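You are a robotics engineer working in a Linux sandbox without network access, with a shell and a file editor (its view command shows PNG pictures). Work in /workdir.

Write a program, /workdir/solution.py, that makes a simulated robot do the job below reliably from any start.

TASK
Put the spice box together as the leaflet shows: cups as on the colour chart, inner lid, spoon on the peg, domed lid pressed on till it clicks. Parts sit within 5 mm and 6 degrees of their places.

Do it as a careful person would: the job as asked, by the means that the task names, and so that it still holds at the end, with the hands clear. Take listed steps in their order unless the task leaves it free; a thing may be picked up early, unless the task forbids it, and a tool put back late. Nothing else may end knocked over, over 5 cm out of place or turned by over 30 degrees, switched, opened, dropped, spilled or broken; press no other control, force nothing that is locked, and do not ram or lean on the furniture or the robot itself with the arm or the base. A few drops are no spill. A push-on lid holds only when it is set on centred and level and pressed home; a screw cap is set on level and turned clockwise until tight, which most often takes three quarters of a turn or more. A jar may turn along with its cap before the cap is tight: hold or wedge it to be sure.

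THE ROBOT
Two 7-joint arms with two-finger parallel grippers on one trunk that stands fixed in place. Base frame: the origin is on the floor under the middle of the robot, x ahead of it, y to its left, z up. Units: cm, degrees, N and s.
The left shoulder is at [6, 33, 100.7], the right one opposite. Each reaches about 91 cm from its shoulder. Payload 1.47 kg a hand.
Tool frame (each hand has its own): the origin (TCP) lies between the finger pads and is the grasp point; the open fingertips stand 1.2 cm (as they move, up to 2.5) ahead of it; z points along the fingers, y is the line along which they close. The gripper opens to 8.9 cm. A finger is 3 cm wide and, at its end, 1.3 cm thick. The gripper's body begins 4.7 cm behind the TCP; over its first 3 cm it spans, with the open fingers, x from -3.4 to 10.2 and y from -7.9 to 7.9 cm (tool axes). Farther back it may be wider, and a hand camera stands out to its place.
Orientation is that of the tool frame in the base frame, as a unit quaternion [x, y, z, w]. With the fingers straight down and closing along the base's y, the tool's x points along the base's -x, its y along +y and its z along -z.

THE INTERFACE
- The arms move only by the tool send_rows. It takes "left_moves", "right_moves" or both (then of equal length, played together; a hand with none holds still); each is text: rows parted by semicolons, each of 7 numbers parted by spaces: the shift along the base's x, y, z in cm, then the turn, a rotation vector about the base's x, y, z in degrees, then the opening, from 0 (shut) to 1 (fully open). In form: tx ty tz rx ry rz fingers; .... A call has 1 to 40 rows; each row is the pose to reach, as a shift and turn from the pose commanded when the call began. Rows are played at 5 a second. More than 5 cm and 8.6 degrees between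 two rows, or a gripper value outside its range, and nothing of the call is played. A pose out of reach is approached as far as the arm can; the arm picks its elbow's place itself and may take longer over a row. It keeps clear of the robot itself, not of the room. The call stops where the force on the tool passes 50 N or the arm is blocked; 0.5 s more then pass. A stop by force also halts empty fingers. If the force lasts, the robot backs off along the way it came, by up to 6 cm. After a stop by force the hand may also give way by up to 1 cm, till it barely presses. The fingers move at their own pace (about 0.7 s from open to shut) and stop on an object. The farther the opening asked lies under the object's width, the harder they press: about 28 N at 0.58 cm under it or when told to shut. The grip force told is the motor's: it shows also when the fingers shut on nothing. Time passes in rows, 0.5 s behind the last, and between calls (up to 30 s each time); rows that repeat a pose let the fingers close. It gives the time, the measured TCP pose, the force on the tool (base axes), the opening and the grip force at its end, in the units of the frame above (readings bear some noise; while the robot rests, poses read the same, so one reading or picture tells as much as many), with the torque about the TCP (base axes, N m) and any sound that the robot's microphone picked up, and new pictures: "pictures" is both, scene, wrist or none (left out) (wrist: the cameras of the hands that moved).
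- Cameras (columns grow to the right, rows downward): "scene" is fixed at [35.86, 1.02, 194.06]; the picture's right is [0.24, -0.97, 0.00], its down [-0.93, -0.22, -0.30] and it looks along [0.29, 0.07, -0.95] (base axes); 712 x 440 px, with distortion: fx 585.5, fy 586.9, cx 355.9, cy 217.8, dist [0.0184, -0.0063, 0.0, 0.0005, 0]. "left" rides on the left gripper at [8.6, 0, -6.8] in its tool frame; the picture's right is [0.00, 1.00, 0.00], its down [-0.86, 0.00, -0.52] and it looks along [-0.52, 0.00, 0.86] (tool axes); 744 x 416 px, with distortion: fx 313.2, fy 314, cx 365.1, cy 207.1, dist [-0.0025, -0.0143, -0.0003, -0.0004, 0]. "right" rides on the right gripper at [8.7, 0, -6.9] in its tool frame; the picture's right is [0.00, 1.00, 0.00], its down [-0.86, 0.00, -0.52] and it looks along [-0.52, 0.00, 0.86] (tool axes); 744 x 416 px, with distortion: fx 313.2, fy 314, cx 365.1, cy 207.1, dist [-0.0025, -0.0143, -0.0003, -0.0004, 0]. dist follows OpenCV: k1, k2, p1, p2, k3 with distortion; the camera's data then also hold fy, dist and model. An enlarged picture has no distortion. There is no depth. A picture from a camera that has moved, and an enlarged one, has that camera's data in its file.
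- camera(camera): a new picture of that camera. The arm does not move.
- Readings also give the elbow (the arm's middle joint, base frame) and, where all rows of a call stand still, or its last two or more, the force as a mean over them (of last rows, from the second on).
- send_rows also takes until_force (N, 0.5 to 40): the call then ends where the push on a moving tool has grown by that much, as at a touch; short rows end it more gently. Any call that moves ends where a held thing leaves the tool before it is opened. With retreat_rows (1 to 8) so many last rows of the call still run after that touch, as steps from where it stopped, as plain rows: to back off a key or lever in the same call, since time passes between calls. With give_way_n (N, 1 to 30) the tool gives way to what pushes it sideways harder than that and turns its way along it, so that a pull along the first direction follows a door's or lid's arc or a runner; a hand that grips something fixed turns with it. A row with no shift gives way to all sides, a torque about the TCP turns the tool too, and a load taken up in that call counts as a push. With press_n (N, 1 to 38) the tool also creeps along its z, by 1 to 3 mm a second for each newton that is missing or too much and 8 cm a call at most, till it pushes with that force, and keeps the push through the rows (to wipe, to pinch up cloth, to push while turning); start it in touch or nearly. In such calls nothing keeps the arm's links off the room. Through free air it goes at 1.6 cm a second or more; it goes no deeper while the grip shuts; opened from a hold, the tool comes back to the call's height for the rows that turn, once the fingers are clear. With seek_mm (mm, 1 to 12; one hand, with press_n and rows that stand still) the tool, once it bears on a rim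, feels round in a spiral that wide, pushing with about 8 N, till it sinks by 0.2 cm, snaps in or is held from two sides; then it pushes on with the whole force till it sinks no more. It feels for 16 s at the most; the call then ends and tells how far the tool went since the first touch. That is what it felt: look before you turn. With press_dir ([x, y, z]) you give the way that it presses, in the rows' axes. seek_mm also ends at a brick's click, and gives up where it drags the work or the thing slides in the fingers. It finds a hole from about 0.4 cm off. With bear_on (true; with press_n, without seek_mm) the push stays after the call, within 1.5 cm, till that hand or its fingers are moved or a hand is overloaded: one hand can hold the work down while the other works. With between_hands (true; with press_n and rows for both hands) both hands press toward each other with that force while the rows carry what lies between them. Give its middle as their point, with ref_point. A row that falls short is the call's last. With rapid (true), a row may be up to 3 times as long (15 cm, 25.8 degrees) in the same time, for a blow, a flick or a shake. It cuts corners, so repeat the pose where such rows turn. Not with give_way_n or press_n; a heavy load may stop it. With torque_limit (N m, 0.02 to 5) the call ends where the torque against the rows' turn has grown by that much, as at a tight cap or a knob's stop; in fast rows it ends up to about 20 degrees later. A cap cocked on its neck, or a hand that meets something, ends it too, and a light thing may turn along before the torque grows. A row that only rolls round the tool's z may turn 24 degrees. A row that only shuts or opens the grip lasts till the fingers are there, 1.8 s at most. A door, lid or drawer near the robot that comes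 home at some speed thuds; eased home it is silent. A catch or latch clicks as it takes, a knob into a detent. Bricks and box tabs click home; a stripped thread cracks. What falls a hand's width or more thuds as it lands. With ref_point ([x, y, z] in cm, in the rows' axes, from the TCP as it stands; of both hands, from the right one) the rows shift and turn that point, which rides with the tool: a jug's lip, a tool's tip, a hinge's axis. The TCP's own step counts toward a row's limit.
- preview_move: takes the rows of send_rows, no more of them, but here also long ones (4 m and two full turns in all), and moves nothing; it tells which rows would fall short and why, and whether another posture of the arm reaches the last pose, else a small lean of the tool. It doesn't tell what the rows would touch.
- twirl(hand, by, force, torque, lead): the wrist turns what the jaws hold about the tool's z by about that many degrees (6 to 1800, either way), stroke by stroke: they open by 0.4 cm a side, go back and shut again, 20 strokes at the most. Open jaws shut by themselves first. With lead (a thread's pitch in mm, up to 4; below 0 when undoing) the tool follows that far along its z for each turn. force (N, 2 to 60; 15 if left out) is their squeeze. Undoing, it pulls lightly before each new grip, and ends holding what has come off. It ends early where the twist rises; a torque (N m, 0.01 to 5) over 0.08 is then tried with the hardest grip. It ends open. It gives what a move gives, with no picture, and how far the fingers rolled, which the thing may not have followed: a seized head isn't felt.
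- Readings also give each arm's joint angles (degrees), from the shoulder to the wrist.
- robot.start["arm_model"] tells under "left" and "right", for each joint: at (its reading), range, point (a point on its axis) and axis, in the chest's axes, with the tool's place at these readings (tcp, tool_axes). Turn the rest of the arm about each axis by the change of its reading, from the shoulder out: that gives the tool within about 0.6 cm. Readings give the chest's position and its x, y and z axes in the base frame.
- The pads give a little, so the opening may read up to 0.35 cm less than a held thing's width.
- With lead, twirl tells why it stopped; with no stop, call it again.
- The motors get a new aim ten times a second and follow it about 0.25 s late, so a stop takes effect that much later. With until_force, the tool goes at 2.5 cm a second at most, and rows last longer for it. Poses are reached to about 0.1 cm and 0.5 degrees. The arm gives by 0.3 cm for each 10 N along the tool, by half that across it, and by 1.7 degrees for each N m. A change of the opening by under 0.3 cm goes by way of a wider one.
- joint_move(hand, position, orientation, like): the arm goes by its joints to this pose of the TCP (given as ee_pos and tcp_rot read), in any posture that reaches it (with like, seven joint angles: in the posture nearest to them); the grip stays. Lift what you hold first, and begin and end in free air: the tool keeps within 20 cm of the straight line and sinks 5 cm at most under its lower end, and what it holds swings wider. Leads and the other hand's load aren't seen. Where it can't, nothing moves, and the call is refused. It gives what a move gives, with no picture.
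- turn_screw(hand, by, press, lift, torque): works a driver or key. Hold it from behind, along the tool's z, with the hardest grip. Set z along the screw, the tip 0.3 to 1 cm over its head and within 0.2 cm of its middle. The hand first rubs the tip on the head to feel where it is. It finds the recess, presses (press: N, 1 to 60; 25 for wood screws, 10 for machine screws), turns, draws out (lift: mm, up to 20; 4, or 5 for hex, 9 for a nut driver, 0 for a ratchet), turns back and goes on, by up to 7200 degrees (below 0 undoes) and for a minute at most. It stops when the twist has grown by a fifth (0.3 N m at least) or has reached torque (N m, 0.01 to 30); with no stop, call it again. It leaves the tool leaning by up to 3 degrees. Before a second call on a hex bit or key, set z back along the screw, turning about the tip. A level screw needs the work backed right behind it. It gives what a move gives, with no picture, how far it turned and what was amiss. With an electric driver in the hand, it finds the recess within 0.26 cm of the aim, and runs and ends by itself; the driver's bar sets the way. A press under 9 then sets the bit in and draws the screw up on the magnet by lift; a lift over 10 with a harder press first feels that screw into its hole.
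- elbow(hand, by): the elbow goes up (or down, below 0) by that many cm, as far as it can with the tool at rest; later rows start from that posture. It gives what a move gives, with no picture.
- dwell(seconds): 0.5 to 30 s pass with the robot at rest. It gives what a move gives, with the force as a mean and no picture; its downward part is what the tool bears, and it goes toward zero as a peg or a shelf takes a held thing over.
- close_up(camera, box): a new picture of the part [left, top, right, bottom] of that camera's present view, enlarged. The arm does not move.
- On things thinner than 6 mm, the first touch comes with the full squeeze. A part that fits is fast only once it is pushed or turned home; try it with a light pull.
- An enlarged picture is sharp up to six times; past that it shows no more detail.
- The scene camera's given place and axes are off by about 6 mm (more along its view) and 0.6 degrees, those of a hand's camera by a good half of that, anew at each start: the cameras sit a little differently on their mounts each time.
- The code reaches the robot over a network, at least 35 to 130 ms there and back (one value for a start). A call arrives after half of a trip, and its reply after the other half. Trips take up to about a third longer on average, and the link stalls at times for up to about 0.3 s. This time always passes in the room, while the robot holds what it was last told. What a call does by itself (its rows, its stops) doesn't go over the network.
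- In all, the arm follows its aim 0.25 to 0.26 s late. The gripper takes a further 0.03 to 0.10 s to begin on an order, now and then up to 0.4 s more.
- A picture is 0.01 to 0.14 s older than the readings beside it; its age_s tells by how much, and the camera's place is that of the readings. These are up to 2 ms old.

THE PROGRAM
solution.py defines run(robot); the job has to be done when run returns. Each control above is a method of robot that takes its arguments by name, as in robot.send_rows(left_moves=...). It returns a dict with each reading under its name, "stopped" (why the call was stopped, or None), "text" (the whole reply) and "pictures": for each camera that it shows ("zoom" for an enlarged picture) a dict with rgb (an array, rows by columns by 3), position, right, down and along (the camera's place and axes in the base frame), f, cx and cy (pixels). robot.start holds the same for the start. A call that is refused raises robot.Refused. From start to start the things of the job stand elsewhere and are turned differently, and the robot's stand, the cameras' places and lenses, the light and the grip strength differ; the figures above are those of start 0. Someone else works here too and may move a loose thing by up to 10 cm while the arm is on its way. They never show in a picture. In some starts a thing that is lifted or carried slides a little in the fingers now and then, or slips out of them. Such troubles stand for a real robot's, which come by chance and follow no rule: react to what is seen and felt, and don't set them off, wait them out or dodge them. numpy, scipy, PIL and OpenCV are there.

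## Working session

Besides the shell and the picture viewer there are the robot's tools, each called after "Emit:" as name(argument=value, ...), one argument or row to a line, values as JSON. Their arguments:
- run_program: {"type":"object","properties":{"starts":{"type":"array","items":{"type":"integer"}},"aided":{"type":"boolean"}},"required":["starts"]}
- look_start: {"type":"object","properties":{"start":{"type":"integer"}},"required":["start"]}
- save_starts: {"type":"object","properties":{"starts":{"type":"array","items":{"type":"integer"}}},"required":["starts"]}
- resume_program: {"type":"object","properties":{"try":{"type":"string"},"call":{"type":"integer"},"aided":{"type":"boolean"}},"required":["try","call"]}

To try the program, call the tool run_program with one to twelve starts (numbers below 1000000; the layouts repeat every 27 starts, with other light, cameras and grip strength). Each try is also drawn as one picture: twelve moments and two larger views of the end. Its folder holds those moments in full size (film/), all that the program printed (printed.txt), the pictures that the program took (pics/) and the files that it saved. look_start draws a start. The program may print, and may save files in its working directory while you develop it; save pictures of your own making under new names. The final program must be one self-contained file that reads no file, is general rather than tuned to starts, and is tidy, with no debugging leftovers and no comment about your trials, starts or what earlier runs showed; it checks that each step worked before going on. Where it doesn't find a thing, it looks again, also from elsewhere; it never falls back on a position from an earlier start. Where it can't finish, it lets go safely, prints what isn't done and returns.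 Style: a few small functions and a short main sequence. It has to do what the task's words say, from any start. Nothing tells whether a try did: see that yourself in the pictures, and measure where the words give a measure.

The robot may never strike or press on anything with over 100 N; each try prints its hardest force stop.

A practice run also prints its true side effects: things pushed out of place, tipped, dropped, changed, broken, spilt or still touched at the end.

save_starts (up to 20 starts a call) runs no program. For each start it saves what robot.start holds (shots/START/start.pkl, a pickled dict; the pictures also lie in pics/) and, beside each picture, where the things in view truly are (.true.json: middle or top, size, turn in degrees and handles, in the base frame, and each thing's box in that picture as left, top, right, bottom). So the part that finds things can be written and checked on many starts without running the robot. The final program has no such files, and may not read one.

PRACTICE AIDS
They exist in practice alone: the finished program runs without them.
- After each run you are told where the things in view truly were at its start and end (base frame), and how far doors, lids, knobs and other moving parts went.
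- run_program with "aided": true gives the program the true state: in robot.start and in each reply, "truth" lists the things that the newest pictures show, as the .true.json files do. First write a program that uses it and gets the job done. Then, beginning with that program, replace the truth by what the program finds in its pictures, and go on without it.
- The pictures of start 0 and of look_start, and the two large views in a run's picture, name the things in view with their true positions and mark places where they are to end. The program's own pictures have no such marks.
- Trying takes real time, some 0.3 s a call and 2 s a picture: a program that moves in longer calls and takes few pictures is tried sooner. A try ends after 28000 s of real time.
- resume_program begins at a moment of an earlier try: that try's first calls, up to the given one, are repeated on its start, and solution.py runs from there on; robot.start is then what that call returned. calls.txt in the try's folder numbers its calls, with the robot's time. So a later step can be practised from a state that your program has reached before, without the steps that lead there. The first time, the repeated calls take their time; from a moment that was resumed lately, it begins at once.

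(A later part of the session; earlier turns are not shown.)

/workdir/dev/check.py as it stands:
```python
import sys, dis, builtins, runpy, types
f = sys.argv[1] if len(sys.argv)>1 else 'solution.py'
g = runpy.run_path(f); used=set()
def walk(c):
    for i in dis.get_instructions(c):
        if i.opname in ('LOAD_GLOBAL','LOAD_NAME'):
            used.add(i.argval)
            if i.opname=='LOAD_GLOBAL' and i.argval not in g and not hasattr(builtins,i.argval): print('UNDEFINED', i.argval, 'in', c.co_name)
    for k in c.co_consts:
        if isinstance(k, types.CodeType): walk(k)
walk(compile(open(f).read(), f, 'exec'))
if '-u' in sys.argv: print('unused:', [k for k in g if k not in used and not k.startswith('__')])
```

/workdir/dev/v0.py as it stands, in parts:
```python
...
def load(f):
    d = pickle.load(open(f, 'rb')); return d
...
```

Emit:
run_program(
  starts=[220,221,222,223],
  aided=true,
)

```text
start 220: the program ran to its end; ended at 150 s after 90 calls; force stops 0; side effects: none; picture: runs/023_start220/film.png
truly, at the start (base frame, cm): round spice box middle [70.4, 3.2, 76.6], turned -100.0 degrees; yellow spice cup middle [55.1, 10.6, 75.7], turned -117.0 degrees; red spice cup middle [69.8, 19.5, 75.7], turned -78.0 degrees; white spice cup middle [68.9, 28.9, 75.7], turned -122.0 degrees; green spice cup middle [58.0, 24.4, 75.7], turned -67.0 degrees; pink spice cup middle [78.2, 36.2, 75.7], turned -65.0 degrees; blue spice cup middle [64.7, 43.5, 75.7], turned -55.0 degrees; black spice cup middle [77.4, 22.2, 75.7], turned -93.0 degrees; brass inner lid middle [77.1, -16.8, 75.1], turned -89.0 degrees; spice spoon middle [59.7, -14.1, 74.5], turned -58.0 degrees; domed lid middle [67.2, -34.5, 76.6], turned -87.0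 degrees
truly, at the end (base frame, cm): round spice box middle [70.4, 3.3, 76.6], turned -100.0 degrees; yellow spice cup middle [71.2, 7.4, 76.1], turned 168.0 degrees; red spice cup middle [69.8, 19.5, 75.7], turned -78.0 degrees; white spice cup middle [85.1, 27.2, 75.7], turned 6.0 degrees; green spice cup middle [58.0, 24.4, 75.7], turned -67.0 degrees; pink spice cup middle [82.0, 36.6, 75.7], turned -162.0 degrees; blue spice cup middle [69.7, 38.9, 75.7], turned -117.0 degrees; black spice cup middle [77.4, 22.2, 75.7], turned -93.0 degrees; brass inner lid middle [77.1, -16.8, 75.1], turned -89.0 degrees; spice spoon middle [59.7, -14.1, 74.5], turned -58.0 degrees; domed lid middle [67.2, -34.5, 76.6], turned -87.0 degrees; colour chart middle [90.3, -40.8, 82.9], turned -94.0 degrees; leaflet middle [100.2, 7.3, 87.3], turned -96.0 degrees; chased brass beaker middle [107.8, 58.2, 79.0], turned -90.0 degrees
green 0 white 180 red 0 black 0 blue 0 pink 0 yellow 0

start 221: the program crashed; ended at 582 s after 400 calls; force stops 0; side effects: none; picture: runs/023_start221/film.png
truly, at the start (base frame, cm): round spice box middle [64.6, 5.5, 76.6], turned -111.0 degrees; yellow spice cup middle [66.4, 20.9, 75.7], turned -93.0 degrees; red spice cup middle [67.6, 28.1, 75.7], turned -82.0 degrees; white spice cup middle [54.6, 30.2, 75.7], turned -80.0 degrees; green spice cup middle [56.6, 20.7, 75.7], turned -97.0 degrees; pink spice cup middle [76.9, 36.7, 75.7], turned -89.0 degrees; blue spice cup middle [67.2, 39.6, 75.7], turned -71.0 degrees; black spice cup middle [90.3, 15.8, 75.7], turned -52.0 degrees; brass inner lid middle [84.0, -16.2, 75.1], turned -86.0 degrees; spice spoon middle [64.6, -13.6, 74.5], turned -120.0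 degrees; domed lid middle [60.4, -30.0, 76.6], turned -92.0 degrees
truly, at the end (base frame, cm): round spice box middle [64.6, 5.5, 76.6], turned -111.0 degrees; yellow spice cup middle [66.4, 20.9, 75.7], turned -93.0 degrees; red spice cup middle [68.7, 25.9, 75.7], turned -83.0 degrees; white spice cup middle [69.8, 26.4, 79.1], turned -86.0 degrees; green spice cup middle [56.6, 20.7, 75.7], turned -97.0 degrees; pink spice cup middle [76.9, 36.7, 75.7], turned -89.0 degrees; blue spice cup middle [71.3, 43.6, 75.7], turned -110.0 degrees; black spice cup middle [90.3, 15.8, 75.7], turned -52.0 degrees; brass inner lid middle [84.0, -16.2, 75.1], turned -86.0 degrees; spice spoon middle [64.6, -13.6, 74.5], turned -120.0 degrees; domed lid middle [60.4, -30.0, 76.6], turned -92.0 degrees; leaflet middle [105.6, 15.2, 87.3], turned -91.0 degrees
Traceback (most recent call last):
  File "solution.py", line 865, in run
    start, _ = plan(arm, [(cup, hd), (cup, hd)], lambda lean: 1.8, (1, -1)); pick(arm, start, WALL_GRIP)
                                                                             ~~~~^^^^^^^^^^^^^^^^^^^^^^^
  File "solution.py", line 796, in g
    try: r = f(*a, **k)
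             ~^^^^^^^^^
  File "solution.py", line 487, in pick
    arm.grip(0)
    ~~~~~~~~^^^
  File "solution.py", line 373, in grip
    self.play(np.zeros((2, 6)))
    ~~~~~~~~~^^^^^^^^^^^^^^^^^^
  File "solution.py", line 347, in play
    self.reading = self.robot.send_rows(**{self.side + '_moves': text}, **options)
                   ~~~~~~~~~~~~~~~~~~~~^^^^^^^^^^^^^^^^^^^^^^^^^^^^^^^^^^^^^^^^^^^
  File "solution.py", line 773, in g
    if s.k > s.n: raise RuntimeError('budget')
                  ^^^^^^^^^^^^^^^^^^^^^^^^^^^^
RuntimeError: budget

start 222: the program ran to its end; ended at 149 s after 84 calls; force stops 0; side effects: none; picture: runs/023_start222/film.png
truly, at the start (base frame, cm): round spice box middle [65.8, 6.1, 76.6], turned -89.0 degrees; yellow spice cup middle [68.0, 19.2, 75.7], turned -87.0 degrees; red spice cup middle [68.2, 29.6, 75.7], turned -60.0 degrees; white spice cup middle [56.0, 30.0, 75.7], turned -81.0 degrees; green spice cup middle [58.2, 22.4, 75.7], turned -89.0 degrees; pink spice cup middle [70.8, 40.6, 75.7], turned -96.0 degrees; blue spice cup middle [62.0, 38.5, 75.7], turned -78.0 degrees; black spice cup middle [81.7, 23.3, 75.7], turned -61.0 degrees; brass inner lid middle [79.3, -18.5, 75.1], turned -89.0 degrees; spice spoon middle [56.4, -11.0, 74.5], turned -57.0 degrees; domed lid middle [60.6, -28.1, 76.6], turned -87.0 degrees
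truly, at the end (base frame, cm): round spice box middle [65.8, 6.1, 76.6], turned -89.0 degrees; yellow spice cup middle [69.5, 16.8, 75.7], turned -152.0 degrees; red spice cup middle [76.5, 30.1, 75.7], turned -56.0 degrees; white spice cup middle [56.0, 30.0, 75.7], turned -81.0 degrees; green spice cup middle [71.8, 26.5, 75.7], turned -91.0 degrees; pink spice cup middle [70.9, 40.8, 75.7], turned -96.0 degrees; blue spice cup middle [65.6, 34.7, 75.7], turned -174.0 degrees; black spice cup middle [83.9, 22.3, 75.7], turned -120.0 degrees; brass inner lid middle [79.3, -18.5, 75.1], turned -89.0 degrees; spice spoon middle [56.4, -11.0, 74.5], turned -57.0 degrees; domed lid middle [60.6, -28.1, 76.6], turned -87.0 degrees
green 0 white 0 red 0 black 0 blue 0 pink 0 yellow 0

start 223: the program ran to its end; ended at 172 s after 100 calls; force stops 0; side effects: none; picture: runs/023_start223/film.png
truly, at the start (base frame, cm): round spice box middle [64.3, 4.6, 76.6], turned -70.0 degrees; yellow spice cup middle [67.8, 20.4, 75.7], turned -102.0 degrees; red spice cup middle [68.2, 28.5, 75.7], turned -91.0 degrees; white spice cup middle [55.7, 29.6, 75.7], turned -95.0 degrees; green spice cup middle [58.7, 19.9, 75.7], turned -98.0 degrees; pink spice cup middle [78.6, 36.9, 75.7], turned -89.0 degrees; blue spice cup middle [64.4, 38.4, 75.7], turned -110.0 degrees; black spice cup middle [76.0, 25.0, 75.7], turned -113.0 degrees; brass inner lid middle [79.7, -17.7, 75.1], turned -85.0 degrees; spice spoon middle [63.5, -12.3, 74.5], turned -82.0 degrees; domed lid middle [59.9, -27.4, 76.6], turned -86.0 degrees; colour chart middle [100.2, -33.9, 82.9], turned -88.0 degrees
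truly, at the end (base frame, cm): round spice box middle [64.3, 4.6, 76.6], turned -70.0 degrees; yellow spice cup middle [67.8, 20.4, 75.7], turned -102.0 degrees; red spice cup middle [73.3, 34.1, 76.6], turned -66.0 degrees; white spice cup middle [68.0, 33.6, 75.7], turned 140.0 degrees; green spice cup middle [58.7, 19.9, 75.7], turned -98.0 degrees; pink spice cup middle [81.2, 32.3, 75.7], turned -120.0 degrees; blue spice cup middle [70.0, 40.4, 75.7], turned -145.0 degrees; black spice cup middle [91.9, 27.6, 75.7], turned 33.0 degrees; brass inner lid middle [79.7, -17.7, 75.1], turned -85.0 degrees; spice spoon middle [63.5, -12.3, 74.5], turned -82.0 degrees; domed lid middle [59.9, -27.4, 76.6], turned -86.0 degrees; leaflet middle [103.2, 14.5, 87.3], turned -95.0 degrees; colour chart middle [100.2, -33.9, 82.9], turned -88.0 degrees
green 0 white 0 red 90 black 180 blue 0 pink 0 yellow 0
```

```bash
cd /workdir; grep -hE 'lean|off|STOP| T ' runs/023_start22[0123]/log.txt | cut -c1-200 | head -50; tail -5 runs/023_start221/log.txt | cut -c1-200;  python3 - <<'E'
import pickle
s=pickle.load(open('shots/0/start.pkl','rb'))
m=s['arm_model']['left']; print(str(m)[:900])
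E
```

```text
 28  50.0 lean [-0.06  0.07  0.04  0.27  0.02 -0.04] [-70.7, 55.0, 54.6, 131.6, -17.0, -31.6, -43.2]
 31  53.8   off [-0.09 -0.12  0.13  0.    0.    0.  ] goal [ 61.94  43.63  88.03 -13.24  62.06   0.05] q [-81.2, 46.4, 61.5, 141.4, -18.6, -30.7, -38.7]
 32  56.1   off [ 0.01  0.14  0.02 -0.02  0.28 -0.32] goal [ 61.85  43.51  92.   -13.24  25.     0.  ] q [-73.5, 18.6, 62.0, 122.8, -9.3, 26.0, -21.6]
 40  74.1 lean [-0.05 -0.11  0.06 -0.02 -0.15 -0.03] [8.9, 61.4, -35.0, 95.0, -33.8, -56.0, 44.3]
 45  85.0   off [-0.06 -0.04  0.02  0.27  0.21 -0.22] goal [ 53.11  11.51  86.57 -24.52  17.97   0.  ] q [-44.9, 22.1, 69.3, 130.2, -42.1, 29.0, 30.5]
 52  98.2 lean [-0.03  0.12 -0.01 -0.01  0.   -0.31] [-35.0, 47.0, 54.9, 111.1, -150.2, 18.2, 113.0]
 64 120.7 lean [-0.02  0.06  0.02 -0.48  0.01  0.17] [24.4, 45.7, -37.1, 124.3, -28.4, -54.7, 34.8]
 71 130.7   off [-2.22 -0.73  1.39 -0.11 14.46 -0.21] goal [ 70.26  21.65  83.   -11.95   0.     0.  ] q [20.6, 77.3, -70.5, 26.8, -108.7, -79.0, 163.2]
 74 134.7 T the grip missed
 77 139.6   off [-0.01  0.19 -0.25  0.34 -0.05 -0.04] goal [ 65.76  18.54 104.07 -13.6   27.79   0.  ] q [40.2, 61.6, -93.6, 54.3, -97.5, -84.9, 149.7]
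 79 141.7   off [ 0.11 -0.09  0.09 -0.18  0.09 -0.05] goal [ 60.82  31.95 104.01  -1.1   16.01   0.  ] q [31.2, 55.1, -86.1, 59.0, -113.9, -90.5, 149.0]
 81 143.2   off [-11.     2.52  -0.05   1.8   -9.5    0.14] goal [ 76.74  28.22 103.96  -3.87  30.     0.  ] q [14.3, 61.4, -83.9, 27.8, -103.2, -92.7, 163.5]
 83 145.4   off [ 0.11 -0.09 -0.16 -0.32  0.19  0.12] goal [ 65.76  47.46 104.07  13.6   27.79   0.  ] q [12.9, 60.2, -90.7, 53.5, -100.2, -83.5, 150.1]
 85 147.5   off [-8.74 10.81  8.81  9.77 -1.24 -0.2 ] goal [81.21 27.87 87.95 -3.9  30.    0.  ] q [6.7, 69.8, -87.4, 27.8, -93.9, -79.0, 164.0]
 87 148.4   off [-9.35  2.09  6.63  3.27 -1.24 -0.2 ] goal [81.86 36.44 89.95  2.59 30.    0.  ] q [6.5, 70.0, -87.4, 27.1, -93.8, -79.0, 164.5]
 89 149.4   off [-7.81 18.19  6.18 15.13 -0.9  -0.04] goal [ 80.69  19.29  89.95 -10.4   30.     0.  ] q [4.4, 70.8, -87.2, 21.2, -93.2, -78.6, 167.2]
 28  53.1 lean [-0.03  0.11  0.17  0.42 -0.22 -0.21] [-32.9, 45.7, 18.9, 128.5, -20.2, -58.3, -10.4]
 32  60.0   off [-0.06 -0.08 -0.19 -0.4   0.22 -0.32] goal [63.15 41.01 92.   -4.49 25.    0.  ] q [-75.0, 25.6, 68.3, 121.2, -34.9, 27.8, 9.5]
 33  62.2   off [-0.05  0.1   0.1   0.09 -0.04  0.24] goal [53.1  30.29 86.74 -3.3  12.68  0.  ] q [-80.8, 13.7, 83.6, 136.4, -26.1, 31.6, 18.9]
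 35  63.9   off [ 0.21  0.01 -0.04 -0.14  0.12 -0.23] goal [54.73 32.4  83.   -3.3   0.    0.  ] q [-56.5, 28.4, 60.5, 121.3, -33.1, 48.8, 20.5]
 40  76.2 lean [-0.01  0.   -0.02  0.04 -0.09  0.11] [-1.5, 37.9, -11.1, 128.3, -38.4, -52.7, 16.3]
 47  86.5   off [-1.91 -0.59  1.28 12.65 10.44 -0.2 ] goal [ 68.85  29.91  83.   -34.55   0.     0.  ] q [7.6, 72.8, -36.9, 25.2, -139.5, -77.6, 150.2]
 50  91.8 T the grip missed
 53  96.4   off [ 0.08 -0.06 -0.05  0.22  0.09 -0.18] goal [ 63.31  21.52  86.21 -11.33  25.6    0.  ] q [50.6, 54.9, -70.8, 92.3, -105.7, -55.0, 129.9]
 55  98.3   off [-1.06  1.05  1.03  0.06  8.28  0.13] goal [ 65.97  18.74  83.   -11.33   0.     0.  ] q [25.8, 76.4, -70.3, 33.7, -111.4, -82.8, 162.9]
 58 102.9 T the grip missed
 61 107.2   off [-21.94   3.18  -0.97   0.49 -21.94   0.09] goal [ 86.7   16.54  85.95 -11.53  30.     0.  ] q [25.9, 80.0, -86.2, 32.0, -96.3, -88.7, 162.7]
 63 108.6   off [-24.34   1.78   1.89  -0.03 -32.16  -0.39] goal [ 89.98  17.97  83.   -11.53  42.     0.  ] q [23.2, 80.3, -86.3, 27.5, -94.8, -87.5, 164.2]
 26  45.2 T the grip missed
 36  64.6 lean [-0.01  0.01  0.04  0.11 -0.16  0.27] [19.1, 34.3, -23.4, 134.6, 2.6, -41.8, 14.5]
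 48  87.2 lean [ 0.02 -0.06 -0.04  0.05 -0.41 -0.04] [-38.3, 50.6, 52.2, 133.2, 11.5, -50.8, -45.5]
 60 109.9   off [ 0.03  0.02 -0.02 -0.25  0.05  0.06] goal [ 67.9   21.18  84.   -35.57  69.48   0.  ] q [-57.2, 75.3, 67.0, 127.7, -7.4, -30.1, -71.5]
 60 109.9 lean [ 0.03  0.02 -0.02 -0.25  0.05  0.06] [-57.2, 75.3, 67.0, 127.7, -7.4, -30.1, -71.5]
 63 113.9   off [0.02 0.02 0.06 0.   0.   0.  ] goal [ 63.94  21.2   87.96 -35.77  69.41   0.12] q [-62.9, 67.4, 71.1, 138.0, -4.7, -32.7, -68.0]
 72 132.6 lean [ 0.03 -0.    0.1  -0.29  0.26 -0.14] [-41.6, 80.4, 55.3, 93.7, -44.2, -23.9, -30.4]
 28  52.0 lean [ 0.01 -0.05  0.04  0.   -0.26  0.31] [45.6, 77.7, -58.9, 104.5, 16.4, -34.5, 53.8]
 31  55.9   off [0.   0.02 0.01 0.   0.   0.  ] goal [74.6  37.45 88.01 20.7  74.34  0.22] q [50.7, 68.4, -60.2, 117.0, 13.0, -38.6, 51.8]
 40  75.2 lean [-0.01 -0.01  0.01 -0.13 -0.    0.04] [-21.5, 50.2, 27.1, 110.6, -15.6, -34.5, -15.8]
 52  97.4 lean [ 0.04 -0.04 -0.06 -0.11 -0.03  0.19] [23.9, 43.4, -24.3, 133.3, -4.1, -61.5, 18.1]
 64 119.5   off [ 0.03 -0.01 -0.09 -0.47  0.12  0.24] goal [66.   39.25 84.   26.15 59.33  0.  ] q [59.9, 64.3, -70.8, 132.8, -18.1, -34.6, 78.7]
 64 119.5 lean [ 0.03 -0.01 -0.09 -0.47  0.12  0.24] [59.9, 64.3, -70.8, 132.8, -18.1, -34.6, 78.7]
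 67 123.2   off [-0.09  0.09  0.11  0.02  0.06 -0.01] goal [62.03 39.26 87.92 25.67 59.54  0.22] q [68.0, 57.3, -78.5, 142.5, -21.9, -35.3, 76.2]
 76 141.9 lean [-0.05  0.06 -0.08 -0.33  0.04  0.09] [2.2, 45.5, 2.1, 127.5, 5.5, -64.7, -2.3]
 61 107.2   off [-21.94   3.18  -0.97   0.49 -21.94   0.09] goal [ 86.7   16.54  85.95 -11.53  30.     0.  ] q [25.9, 80.0, -86.2, 32.0, -96.3, -88.7, 162.7]
 62 107.2 plan [ 89.98  17.97  78.46 -11.53  42.     0.  ] [ 89.98  17.97  78.46 -11.53  42.     0.  ]
 63 108.6   off [-24.34   1.78   1.89  -0.03 -32.16  -0.39] goal [ 89.98  17.97  83.   -11.53  42.     0.  ] q [23.2, 80.3, -86.3, 27.5, -94.8, -87.5, 164.2]
397 577.6   touch 3 [-8.24  0.32 -3.79] F [-0.8, -0.4, 3.6] [-0.09, -0.01, 0.02]
400 581.7   touch 3 [-8.21  0.34 -1.59] F [-1.2, -0.3, 2.7] [-0.05, 0.0, -0.03]
{'at': [-55.93, -15.43, 7.39, 118.95, 2.01, 76.37, 130.72], 'range': [[-175.0, 175.0], [-116.0, 118.0], [-175.0, 175.0], [-3.0, 181.0], [-175.0, 175.0], [-95.0, 178.0], [-175.0, 175.0]], 'point': [[6.0, 33.0, 0.0], [6.0, 33.0, 0.0], [1.63, 26.54, 28.24], [5.0, 30.32, 29.63], [28.11, 56.75, 29.08], [28.11, 56.75, 29.08], [33.07, 62.51, 19.38]], 'axis': [[0.0, 0.0, -1.0], [-0.8284, 0.5602, 0.0], [0.1491, 0.2204, -0.964], [-0.752, 0.6582, 0.0342], [-0.634, -0.7365, 0.2358], [-0.7579, 0.6524, 0.0001], [0.0001, 0.0, 1.0]], 'slides': [False, False, False, False, False, False, False], 'tcp': [33.07, 62.51, 4.4], 'tool_axes': [[-1.0, 0.0, 0.0001], [0.0, 1.0, 0.0], [-0.0001, 0.0, -1.0]]}
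```

```bash
cd /workdir && ls dev && wc -l dev/main.py dev/tail.py && cat dev/build.sh && sed -n 1,330p dev/main.py
```

```text
build.sh
c1.py
check.py
d1.py
dA.py
e1.py
e2.py
e3.py
e4.py
e5.py
e6.py
e7.py
e8.py
e9.py
found.pkl
lib0.py
main.py
main_v1.py
mont.py
mounts.pkl
pv.py
t1.py
t10.py
t11.py
t12.py
t13.py
t2.py
t3.py
t4.py
t5.py
t6.py
t7.py
t8.py
t9.py
tail.py
v0.py
v1.py
x1.py
  762 dev/main.py
   88 dev/tail.py
  850 total
#!/bin/bash
cd /workdir; cat dev/main.py dev/tail.py $1 > solution.py; (cd /tmp; python3 /workdir/dev/check.py /workdir/solution.py)
"""Puts the spice box together: cups by the colour chart, inner lid, spoon on the peg, domed lid.

The left hand sets the cups, the right hand the rest; each sees with its own camera.
Lengths are in cm, angles in degrees. A pose is [x, y, z, heading, lean, tilt]: the camera side of
the hand faces along the heading, and the fingers lean that way and tilt sideways from straight down.
"""
from collections import namedtuple
from functools import partial
from itertools import product

import cv2
import numpy as np
from scipy import ndimage, optimize
from scipy.spatial.transform import Rotation

TABLE = 74.0
BOX_FLOOR, BOX_RIM, BOX_RADIUS = TABLE + 0.4, TABLE + 5.2, 8.1
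CUP_HEIGHT, CUP_RADIUS = 3.4, 2.53
CUP_TOPS = BOX_FLOOR + CUP_HEIGHT
LID_TOP, PEG_TOP, PEG_RADIUS = CUP_TOPS + 0.3, CUP_TOPS + 2.3, 0.45
SPOON_HEIGHT, SPOON_RADIUS, SPOON_HOLE, SPOON_LENGTH = 0.9, 1.15, 0.7, 5.4

# The chart, in the leaflet's order: each cup's direction and distance from the middle of the box.
CHART = {'green': (120, 5.4), 'white': (60, 5.4), 'red': (0, 5.4), 'black': (-60, 5.4),
         'blue': (-120, 5.4), 'pink': (180, 5.4), 'yellow': (0, 0)}
SPOON_DIRECTION = -90
# The logarithms of red / green, blue / green and brightness / the picture's brightness.
TINTS = {'green': (-1.0, -0.6, -1.3), 'white': (0.07, -0.13, -0.2), 'red': (1.55, -0.15, -1.3),
         'black': (0.05, 0.0, -1.7), 'blue': (-0.68, 0.73, -1.1), 'pink': (0.77, 0.2, -0.3),
         'yellow': (0.3, -1.9, -0.8)}
BRASS = (0.35, -1.0, 0.2)

# A grip's depth below the part's top, the opening to come with, and the widths that mean it holds.
Grip = namedtuple('Grip', 'depth opening widths')
PEG_GRIP, RING_GRIP = Grip(1.8, 3.2, (0.8, 1.6)), Grip(0.72, 3.8, (1.9, 2.6))
KNOB_GRIP, WALL_GRIP = Grip(2.1, 4.8, (2.1, 3.1)), Grip(1.8, 1.9, (0.55, 1.6))
ROUND_GRIP, END_GRIP = Grip(3.4, 6.8, (4.4, 5.6)), Grip(1.6, 5.0, (2.8, 4.0))

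# A round part: its radius, how far its centre lies over its underside and under its top, and its
# rings, each with a radius, a height over the centre, the faces that show it and how it looks.
Part = namedtuple('Part', 'name radius below above rings')
CUP = Part('cup', 2.6, 1.7, 1.7, [
    (2.55, 1.7, 'top side', 'edge'), (2.6, 1.0, 'side', 'edge'), (2.6, -0.6, 'side', 'edge'),
    (2.55, -1.6, 'side base', 'edge'), (2.1, 1.7, 'top', 'paint'), (2.6, 0.2, 'side', 'paint'),
    (1.8, -1.7, 'base', 'bare'), (2.6, -1.1, 'side', 'bare')])
INNER_LID = Part('inner lid', 7.75, 0.3, 2.0, [
    (7.8, 0, 'top', 'edge'), (7.2, 0, 'top', 'paint'), (8.6, 0, 'top', 'bare')])
DOME = Part('domed lid', 8.22, 1.4, 3.9, [
    (8.3, 0, 'top', 'edge'), (0.8, 2.7, 'top', 'paint'), (2.2, 2.4, 'top', 'bare')])
SEATS = {INNER_LID.name: LID_TOP, DOME.name: BOX_RIM + 0.4}
HANDLES = {INNER_LID.name: PEG_GRIP, DOME.name: KNOB_GRIP}

FULL_OPENING = 8.9
SWEEP = [(68, 18), (58, 32), (80, 28), (58, 2), (78, -2), (68, 48), (64, -20)]
UP = np.array([0, 0, 1.0, 0, 0, 0])
FLIP = Rotation.from_euler('x', 180, degrees=True)
CHANCE = np.random.default_rng(0)


class Trouble(Exception):
    """A step did not work."""


def direction(angle):
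    angle = np.radians(angle)
    return np.stack([np.cos(angle), np.sin(angle), 0 * angle], -1)


def azimuth(vector):
    return np.degrees(np.arctan2(vector[1], vector[0]))


def wrap(angle):
    return (angle + 180) % 360 - 180


def unit(vectors):
    return vectors / np.linalg.norm(vectors, axis=-1, keepdims=True)


def apart(a, b):
    return np.linalg.norm(a[..., :2] - b[..., :2], axis=-1)


def at_height(place, z):
    """The same point or pose at another height."""
    return np.r_[place[:2], z, place[3:]]


def shifted(pose, vector):
    return np.r_[pose[:3] + vector, pose[3:]]


def attitude(heading, lean, tilt=0):
    angles = np.stack(np.broadcast_arrays(heading, tilt, -lean), -1)
    return Rotation.from_euler('ZXY', angles, degrees=True) * FLIP


RAYS = direction(np.arange(360.0))


# ---------------------------------------------------------------- seeing

class View:
    """A picture and its camera, corrected by the mount's shift and turn in camera axes."""

    def __init__(self, picture, mount):
        axes = np.array([picture['right'], picture['down'], picture['along']])
        self.picture, self.rgb = picture, picture['rgb'].astype(np.float32)
        self.place = picture['position'] + mount[:3] @ axes
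        self.axes = Rotation.from_rotvec(mount[3:], degrees=True).as_matrix() @ axes

    def pixels(self, points):
        lens = self.picture
        x, y, z = np.moveaxis((points - self.place) @ self.axes.T, -1, 0)
        x, y = x / np.maximum(z, 1), y / np.maximum(z, 1)
        k1, k2, p1, p2, k3 = lens.get('dist', np.zeros(5))
        r2 = np.minimum(x * x + y * y, 3)
        scale = 1 + r2 * (k1 + r2 * (k2 + r2 * k3))
        column = lens['cx'] + lens['f'] * (x * scale + 2 * p1 * x * y + p2 * (r2 + 2 * x * x))
        row = lens['cy'] + lens.get('fy', lens['f']) * (y * scale + 2 * p2 * x * y + p1 * (r2 + 2 * y * y))
        return column.astype(np.float32), row.astype(np.float32)

    def colours(self, points):
        """The colours at a two-dimensional array of points; NaN outside the picture."""
        return np.maximum(cv2.remap(self.rgb, *self.pixels(points), cv2.INTER_CUBIC, borderValue=[np.nan] * 3), 0)

    def tints(self, rgb):
        red, green, blue = shade = np.moveaxis(np.log(rgb + 10), -1, 0)
        return np.stack([red - green, blue - green, shade.mean(0) - np.log(np.median(self.rgb) + 10)], -1)

    def pixel_size(self, point):
        return np.linalg.norm(point - self.place) / self.picture['f']

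    def onto(self, points, z):
        """Where the lines of sight to the points meet the height z."""
        sight = points - self.place
        return self.place + sight * (z - self.place[2]) / sight[..., 2:]


def edge_field(rgb, blur):
    """Edges as complex numbers: up to 1 long by their strength, and turned by twice their normal's angle."""
    shade = np.log(rgb + 20)
    down, right = (ndimage.gaussian_filter(shade, (blur, blur, 0), order) for order in ((1, 0, 0), (0, 1, 0)))
    edges = np.nan_to_num((down + 1j * right) ** 2).sum(-1)
    return edges / (abs(edges) + 0.002 / blur ** 2)


def ring_scores(view, near, radius, span, cell):
    """A level grid round near, and for each cell how well a circle about it follows edges."""
    steps = np.arange(-span, span, cell)
    grid = near + np.stack(np.broadcast_arrays(steps[:, None], steps, 0), -1)
    edges = edge_field(view.colours(grid), 0.8)
    cells = np.arange(-int(radius / cell) - 4, int(radius / cell) + 5)
    spokes = cells[:, None] + 1j * cells + 1e-9
    band = np.exp(-((abs(spokes) - radius / cell) / 1.4) ** 2)
    ring = band / band.sum() * (spokes / abs(spokes)) ** 2
    return grid, sum(cv2.filter2D(part(edges).astype(np.float32), -1, part(ring), borderType=cv2.BORDER_CONSTANT)
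                     for part in (np.real, np.imag))


def peaks(grid, scores, least):
    """The local maxima as (score, place), best first."""
    chosen = (scores == ndimage.maximum_filter(scores, 9)) & (scores > least)
    return sorted(zip(scores[chosen], grid[chosen]), key=lambda peak: -peak[0])


def trace(view, centre, radius):
    """Fits the bright rim near a level circle: the share of it seen, and its centre in space by its size."""
    offsets = np.arange(-0.6, 0.61, 0.015)
    design = np.c_[RAYS[1::3, :2], np.ones(120)]
    blur = max(0.9 * view.pixel_size(centre), 0.05) / 0.015
    size = radius
    for window in (0.3, 0.2, 0.12, 0.1):
        rgb = view.colours(centre + (size + offsets)[:, None, None] * RAYS)
        shade = np.log(rgb.reshape(len(offsets), 120, -1).mean(-1) + 40)
        ridge = np.nan_to_num(-ndimage.gaussian_filter1d(shade, blur, 0, 2) * blur ** 2)
        ridge[abs(offsets) > window] = 0
        line, weights = offsets[ridge.argmax(0)], np.tanh(ridge.max(0) / 0.03)
        fit = optimize.least_squares(lambda x: (design @ x - line) * weights, np.zeros(3),
                                     loss='cauchy', f_scale=0.03).x
        centre, size = centre + [fit[0], fit[1], 0], size + fit[2]
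    share = np.mean(weights * (abs(design @ fit - line) < 0.06))
    return share, view.place + (centre - view.place) * radius / size


def find_circles(view, near, span, radius, heights):
    """The level circles of this radius at about the heights, as (share seen, centre), clearest first."""
    found = [trace(view, guess, radius) for z in heights
             for _, guess in peaks(*ring_scores(view, at_height(near, z), radius, span + radius, 0.15), 0.45)[:2]]
    return sorted(found, key=lambda circle: -circle[0])


def find_box(view, near, span):
    for share, centre in find_circles(view, near, span, BOX_RADIUS, BOX_RIM + np.array([-0.7, 0, 0.7])):
        if share > 0.6:
            return centre
    return None


def is_brass(view, centre):
    rgb = view.colours(centre + np.arange(2.5, 6)[:, None, None] * RAYS[::4])
    return view.tints(np.nanpercentile(rgb, 30, axis=(0, 1)))[1] < BRASS[1] / 2


def find_lid(lid, view, near, span):
    """The centre of the lid's outline, if it lies level on the table or sits in its place."""
    levels = TABLE + lid.below, SEATS[lid.name]
    for (share, centre), z in product(find_circles(view, near, span, lid.radius, levels), levels):
        if share > 0.35 and abs(centre[2] - z) < 0.028 * (view.place[2] - z):
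            if is_brass(view, centre) == (lid is INNER_LID):
                return view.onto(centre, z)
    return None


def find_peg(view, box):
    for _, guess in peaks(*ring_scores(view, at_height(box, PEG_TOP), PEG_RADIUS + 0.1, 1.5, 0.04), 0.3)[:1]:
        share, centre = trace(view, guess, PEG_RADIUS)
        if share > 0.5:
            return view.onto(centre, PEG_TOP)
    raise Trouble('the peg is not to be seen')


def cup_colour(view, centre):
    """The colour inside a rim, taken from its darker pixels so that glare doesn't count."""
    rgb = view.colours(centre + np.array([1.2, 1.6, 2.0, 2.2, 2.3])[:, None, None] * RAYS[::4])
    tint = view.tints(np.nanpercentile(rgb, 18, axis=(0, 1)))
    return min(TINTS, key=lambda colour: np.linalg.norm(tint - TINTS[colour]))


def find_cups(view, near, span, box):
    """The middles of the rims of the upright cups, by colour; only a close view tells their height."""
    cups = {}
    scores = ring_scores(view, at_height(near, CUP_TOPS - 0.2), CUP_RADIUS, span + CUP_RADIUS, 0.15)
    for _, guess in peaks(*scores, 0.42)[:10]:
        share, centre = trace(view, guess, CUP_RADIUS)
        level = CUP_TOPS if apart(guess, box) < BOX_RADIUS else TABLE + CUP_HEIGHT
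        distance = view.place[2] - level
        if share > 0.45 and (distance > 30 or abs(centre[2] - level) < 0.045 * distance):
            centre = view.onto(centre, level)
            if all(apart(centre, other) > 4 for other in cups.values()):
                cups.setdefault(cup_colour(view, centre), centre)
    return cups


def find_spoon(box, view, near, span):
    """The top of the spoon's ring and the direction of its bowl, on the table or on the inner lid."""
    found = []
    for base in (TABLE, LID_TOP):
        level = at_height(near[:3], base + SPOON_HEIGHT)
        cell = max(0.06, view.pixel_size(level))
        grid, ends = ring_scores(view, level, SPOON_RADIUS, span + 7, cell)
        holes = ring_scores(view, level, SPOON_HOLE, span + 7, cell)[1]
        rings, bowls = peaks(grid, (ends + holes) / 2, 0.3)[:8], peaks(grid, ends, 0.3)[:12]
        for (ring_score, ring), (bowl_score, bowl) in product(rings, bowls):
            if abs(apart(ring, bowl) - SPOON_LENGTH) < 0.3 and (apart(ring, box) < BOX_RADIUS) == (base > TABLE):
                found.append((2 * ring_score + bowl_score, np.r_[ring, azimuth(bowl - ring)]))
    return max(found, key=lambda spoon: spoon[0])[1] if found else None


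def resting_height(part, rise):
    """The height of a part's centre on the table, when its axis has this upward component."""
    return TABLE + part.radius * np.sqrt(1 - np.clip(rise, -1, 1) ** 2) + part.below * abs(rise)


def likeness(view, edges, paint, part, guesses):
    """How well a part's rings match the picture, for each guess [centre, axis]."""
    centres, axes = guesses[:, None, :3], guesses[:, None, 3:]
    across = unit(np.cross(axes, [0.6, 0.8, 0.3]))
    rays = RAYS[::18 if part is CUP else 9]
    spokes = rays[:, :1] * across + rays[:, 1:2] * np.cross(axes, across)
    sums, counts = dict.fromkeys(('edge', 'paint', 'bare'), 0), dict.fromkeys(('edge', 'paint', 'bare'), 2)
    for radius, height, faces, look in part.rings:
        points = centres + height * axes + radius * spokes
        sight, normals = unit(view.place - points), {'top': axes, 'side': spokes, 'base': -axes}
        shown = np.max([np.clip(4 * (sight * normals[face]).sum(-1), 0, 1) for face in faces.split()], 0)
        column, row = view.pixels(points)
        where = tuple(np.clip(index + 0.5, 0, size - 1).astype(int) for index, size in zip((row, column), paint.shape))
        tangent = np.roll(row + 1j * column, 1, 1) - np.roll(row + 1j * column, -1, 1) + 1e-6
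        match = -(edges[where] * tangent.conj() / tangent).real if look == 'edge' else paint[where]
        sums[look] += (shown * match).sum(1)
        counts[look] += shown.sum(1)
    return sums['edge'] / counts['edge'] + 0.5 * (sums['paint'] / counts['paint'] - sums['bare'] / counts['bare'])


def fit_fallen(views, part, tint, near, span, box):
    """The score and the [centre, axis] of the best match for a part that may lie any way."""
    return 0, None


def fit_mount(pictures, centres):
    """The mount error that makes all views of the box's rim agree, and the largest misfit left."""
    sights = []
    for picture, centre in zip(pictures, centres):
        view = View(picture, np.zeros(6))
        sights.append((centre + BOX_RADIUS * RAYS[::45] - view.place) @ view.axes.T)

    def misfits(guess):
        views = [View(picture, guess[:6]) for picture in pictures]
        rims = [view.onto(view.place + sight @ view.axes, BOX_RIM) for view, sight in zip(views, sights)]
        return np.r_[0.1 * guess[:6], apart(np.concatenate(rims), guess[6:]) - BOX_RADIUS]

    fit = optimize.least_squares(misfits, np.r_[np.zeros(6), centres[0][:2]])
    return fit.x[:6], abs(fit.fun[6:]).max()


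# ---------------------------------------------------------------- moving

class Arm:
    def __init__(self, robot, side):
        self.robot, self.side, self.reading = robot, side, robot.start
        self.mirror = np.array([1, 1 if side == 'left' else -1, 1])
        self.shoulder = self.mirror * [6, 33, 100.7]
        self.home = np.r_[self.mirror * [58, 33, 96], 0, 10, 0]
        self.opening = FULL_OPENING
        self.mount = np.zeros(6)

    @property
    def turn(self):
        return Rotation.from_quat(self.reading[self.side + '_tcp_rot'])

    @property
    def pose(self):
        heading, tilt, pitch = (self.turn * FLIP).as_euler('ZXY', degrees=True)
        return np.r_[self.reading[self.side + '_ee_pos'], heading, -pitch, tilt]

    @property
    def width(self):
        return self.reading[self.side + '_gripper_width']
```

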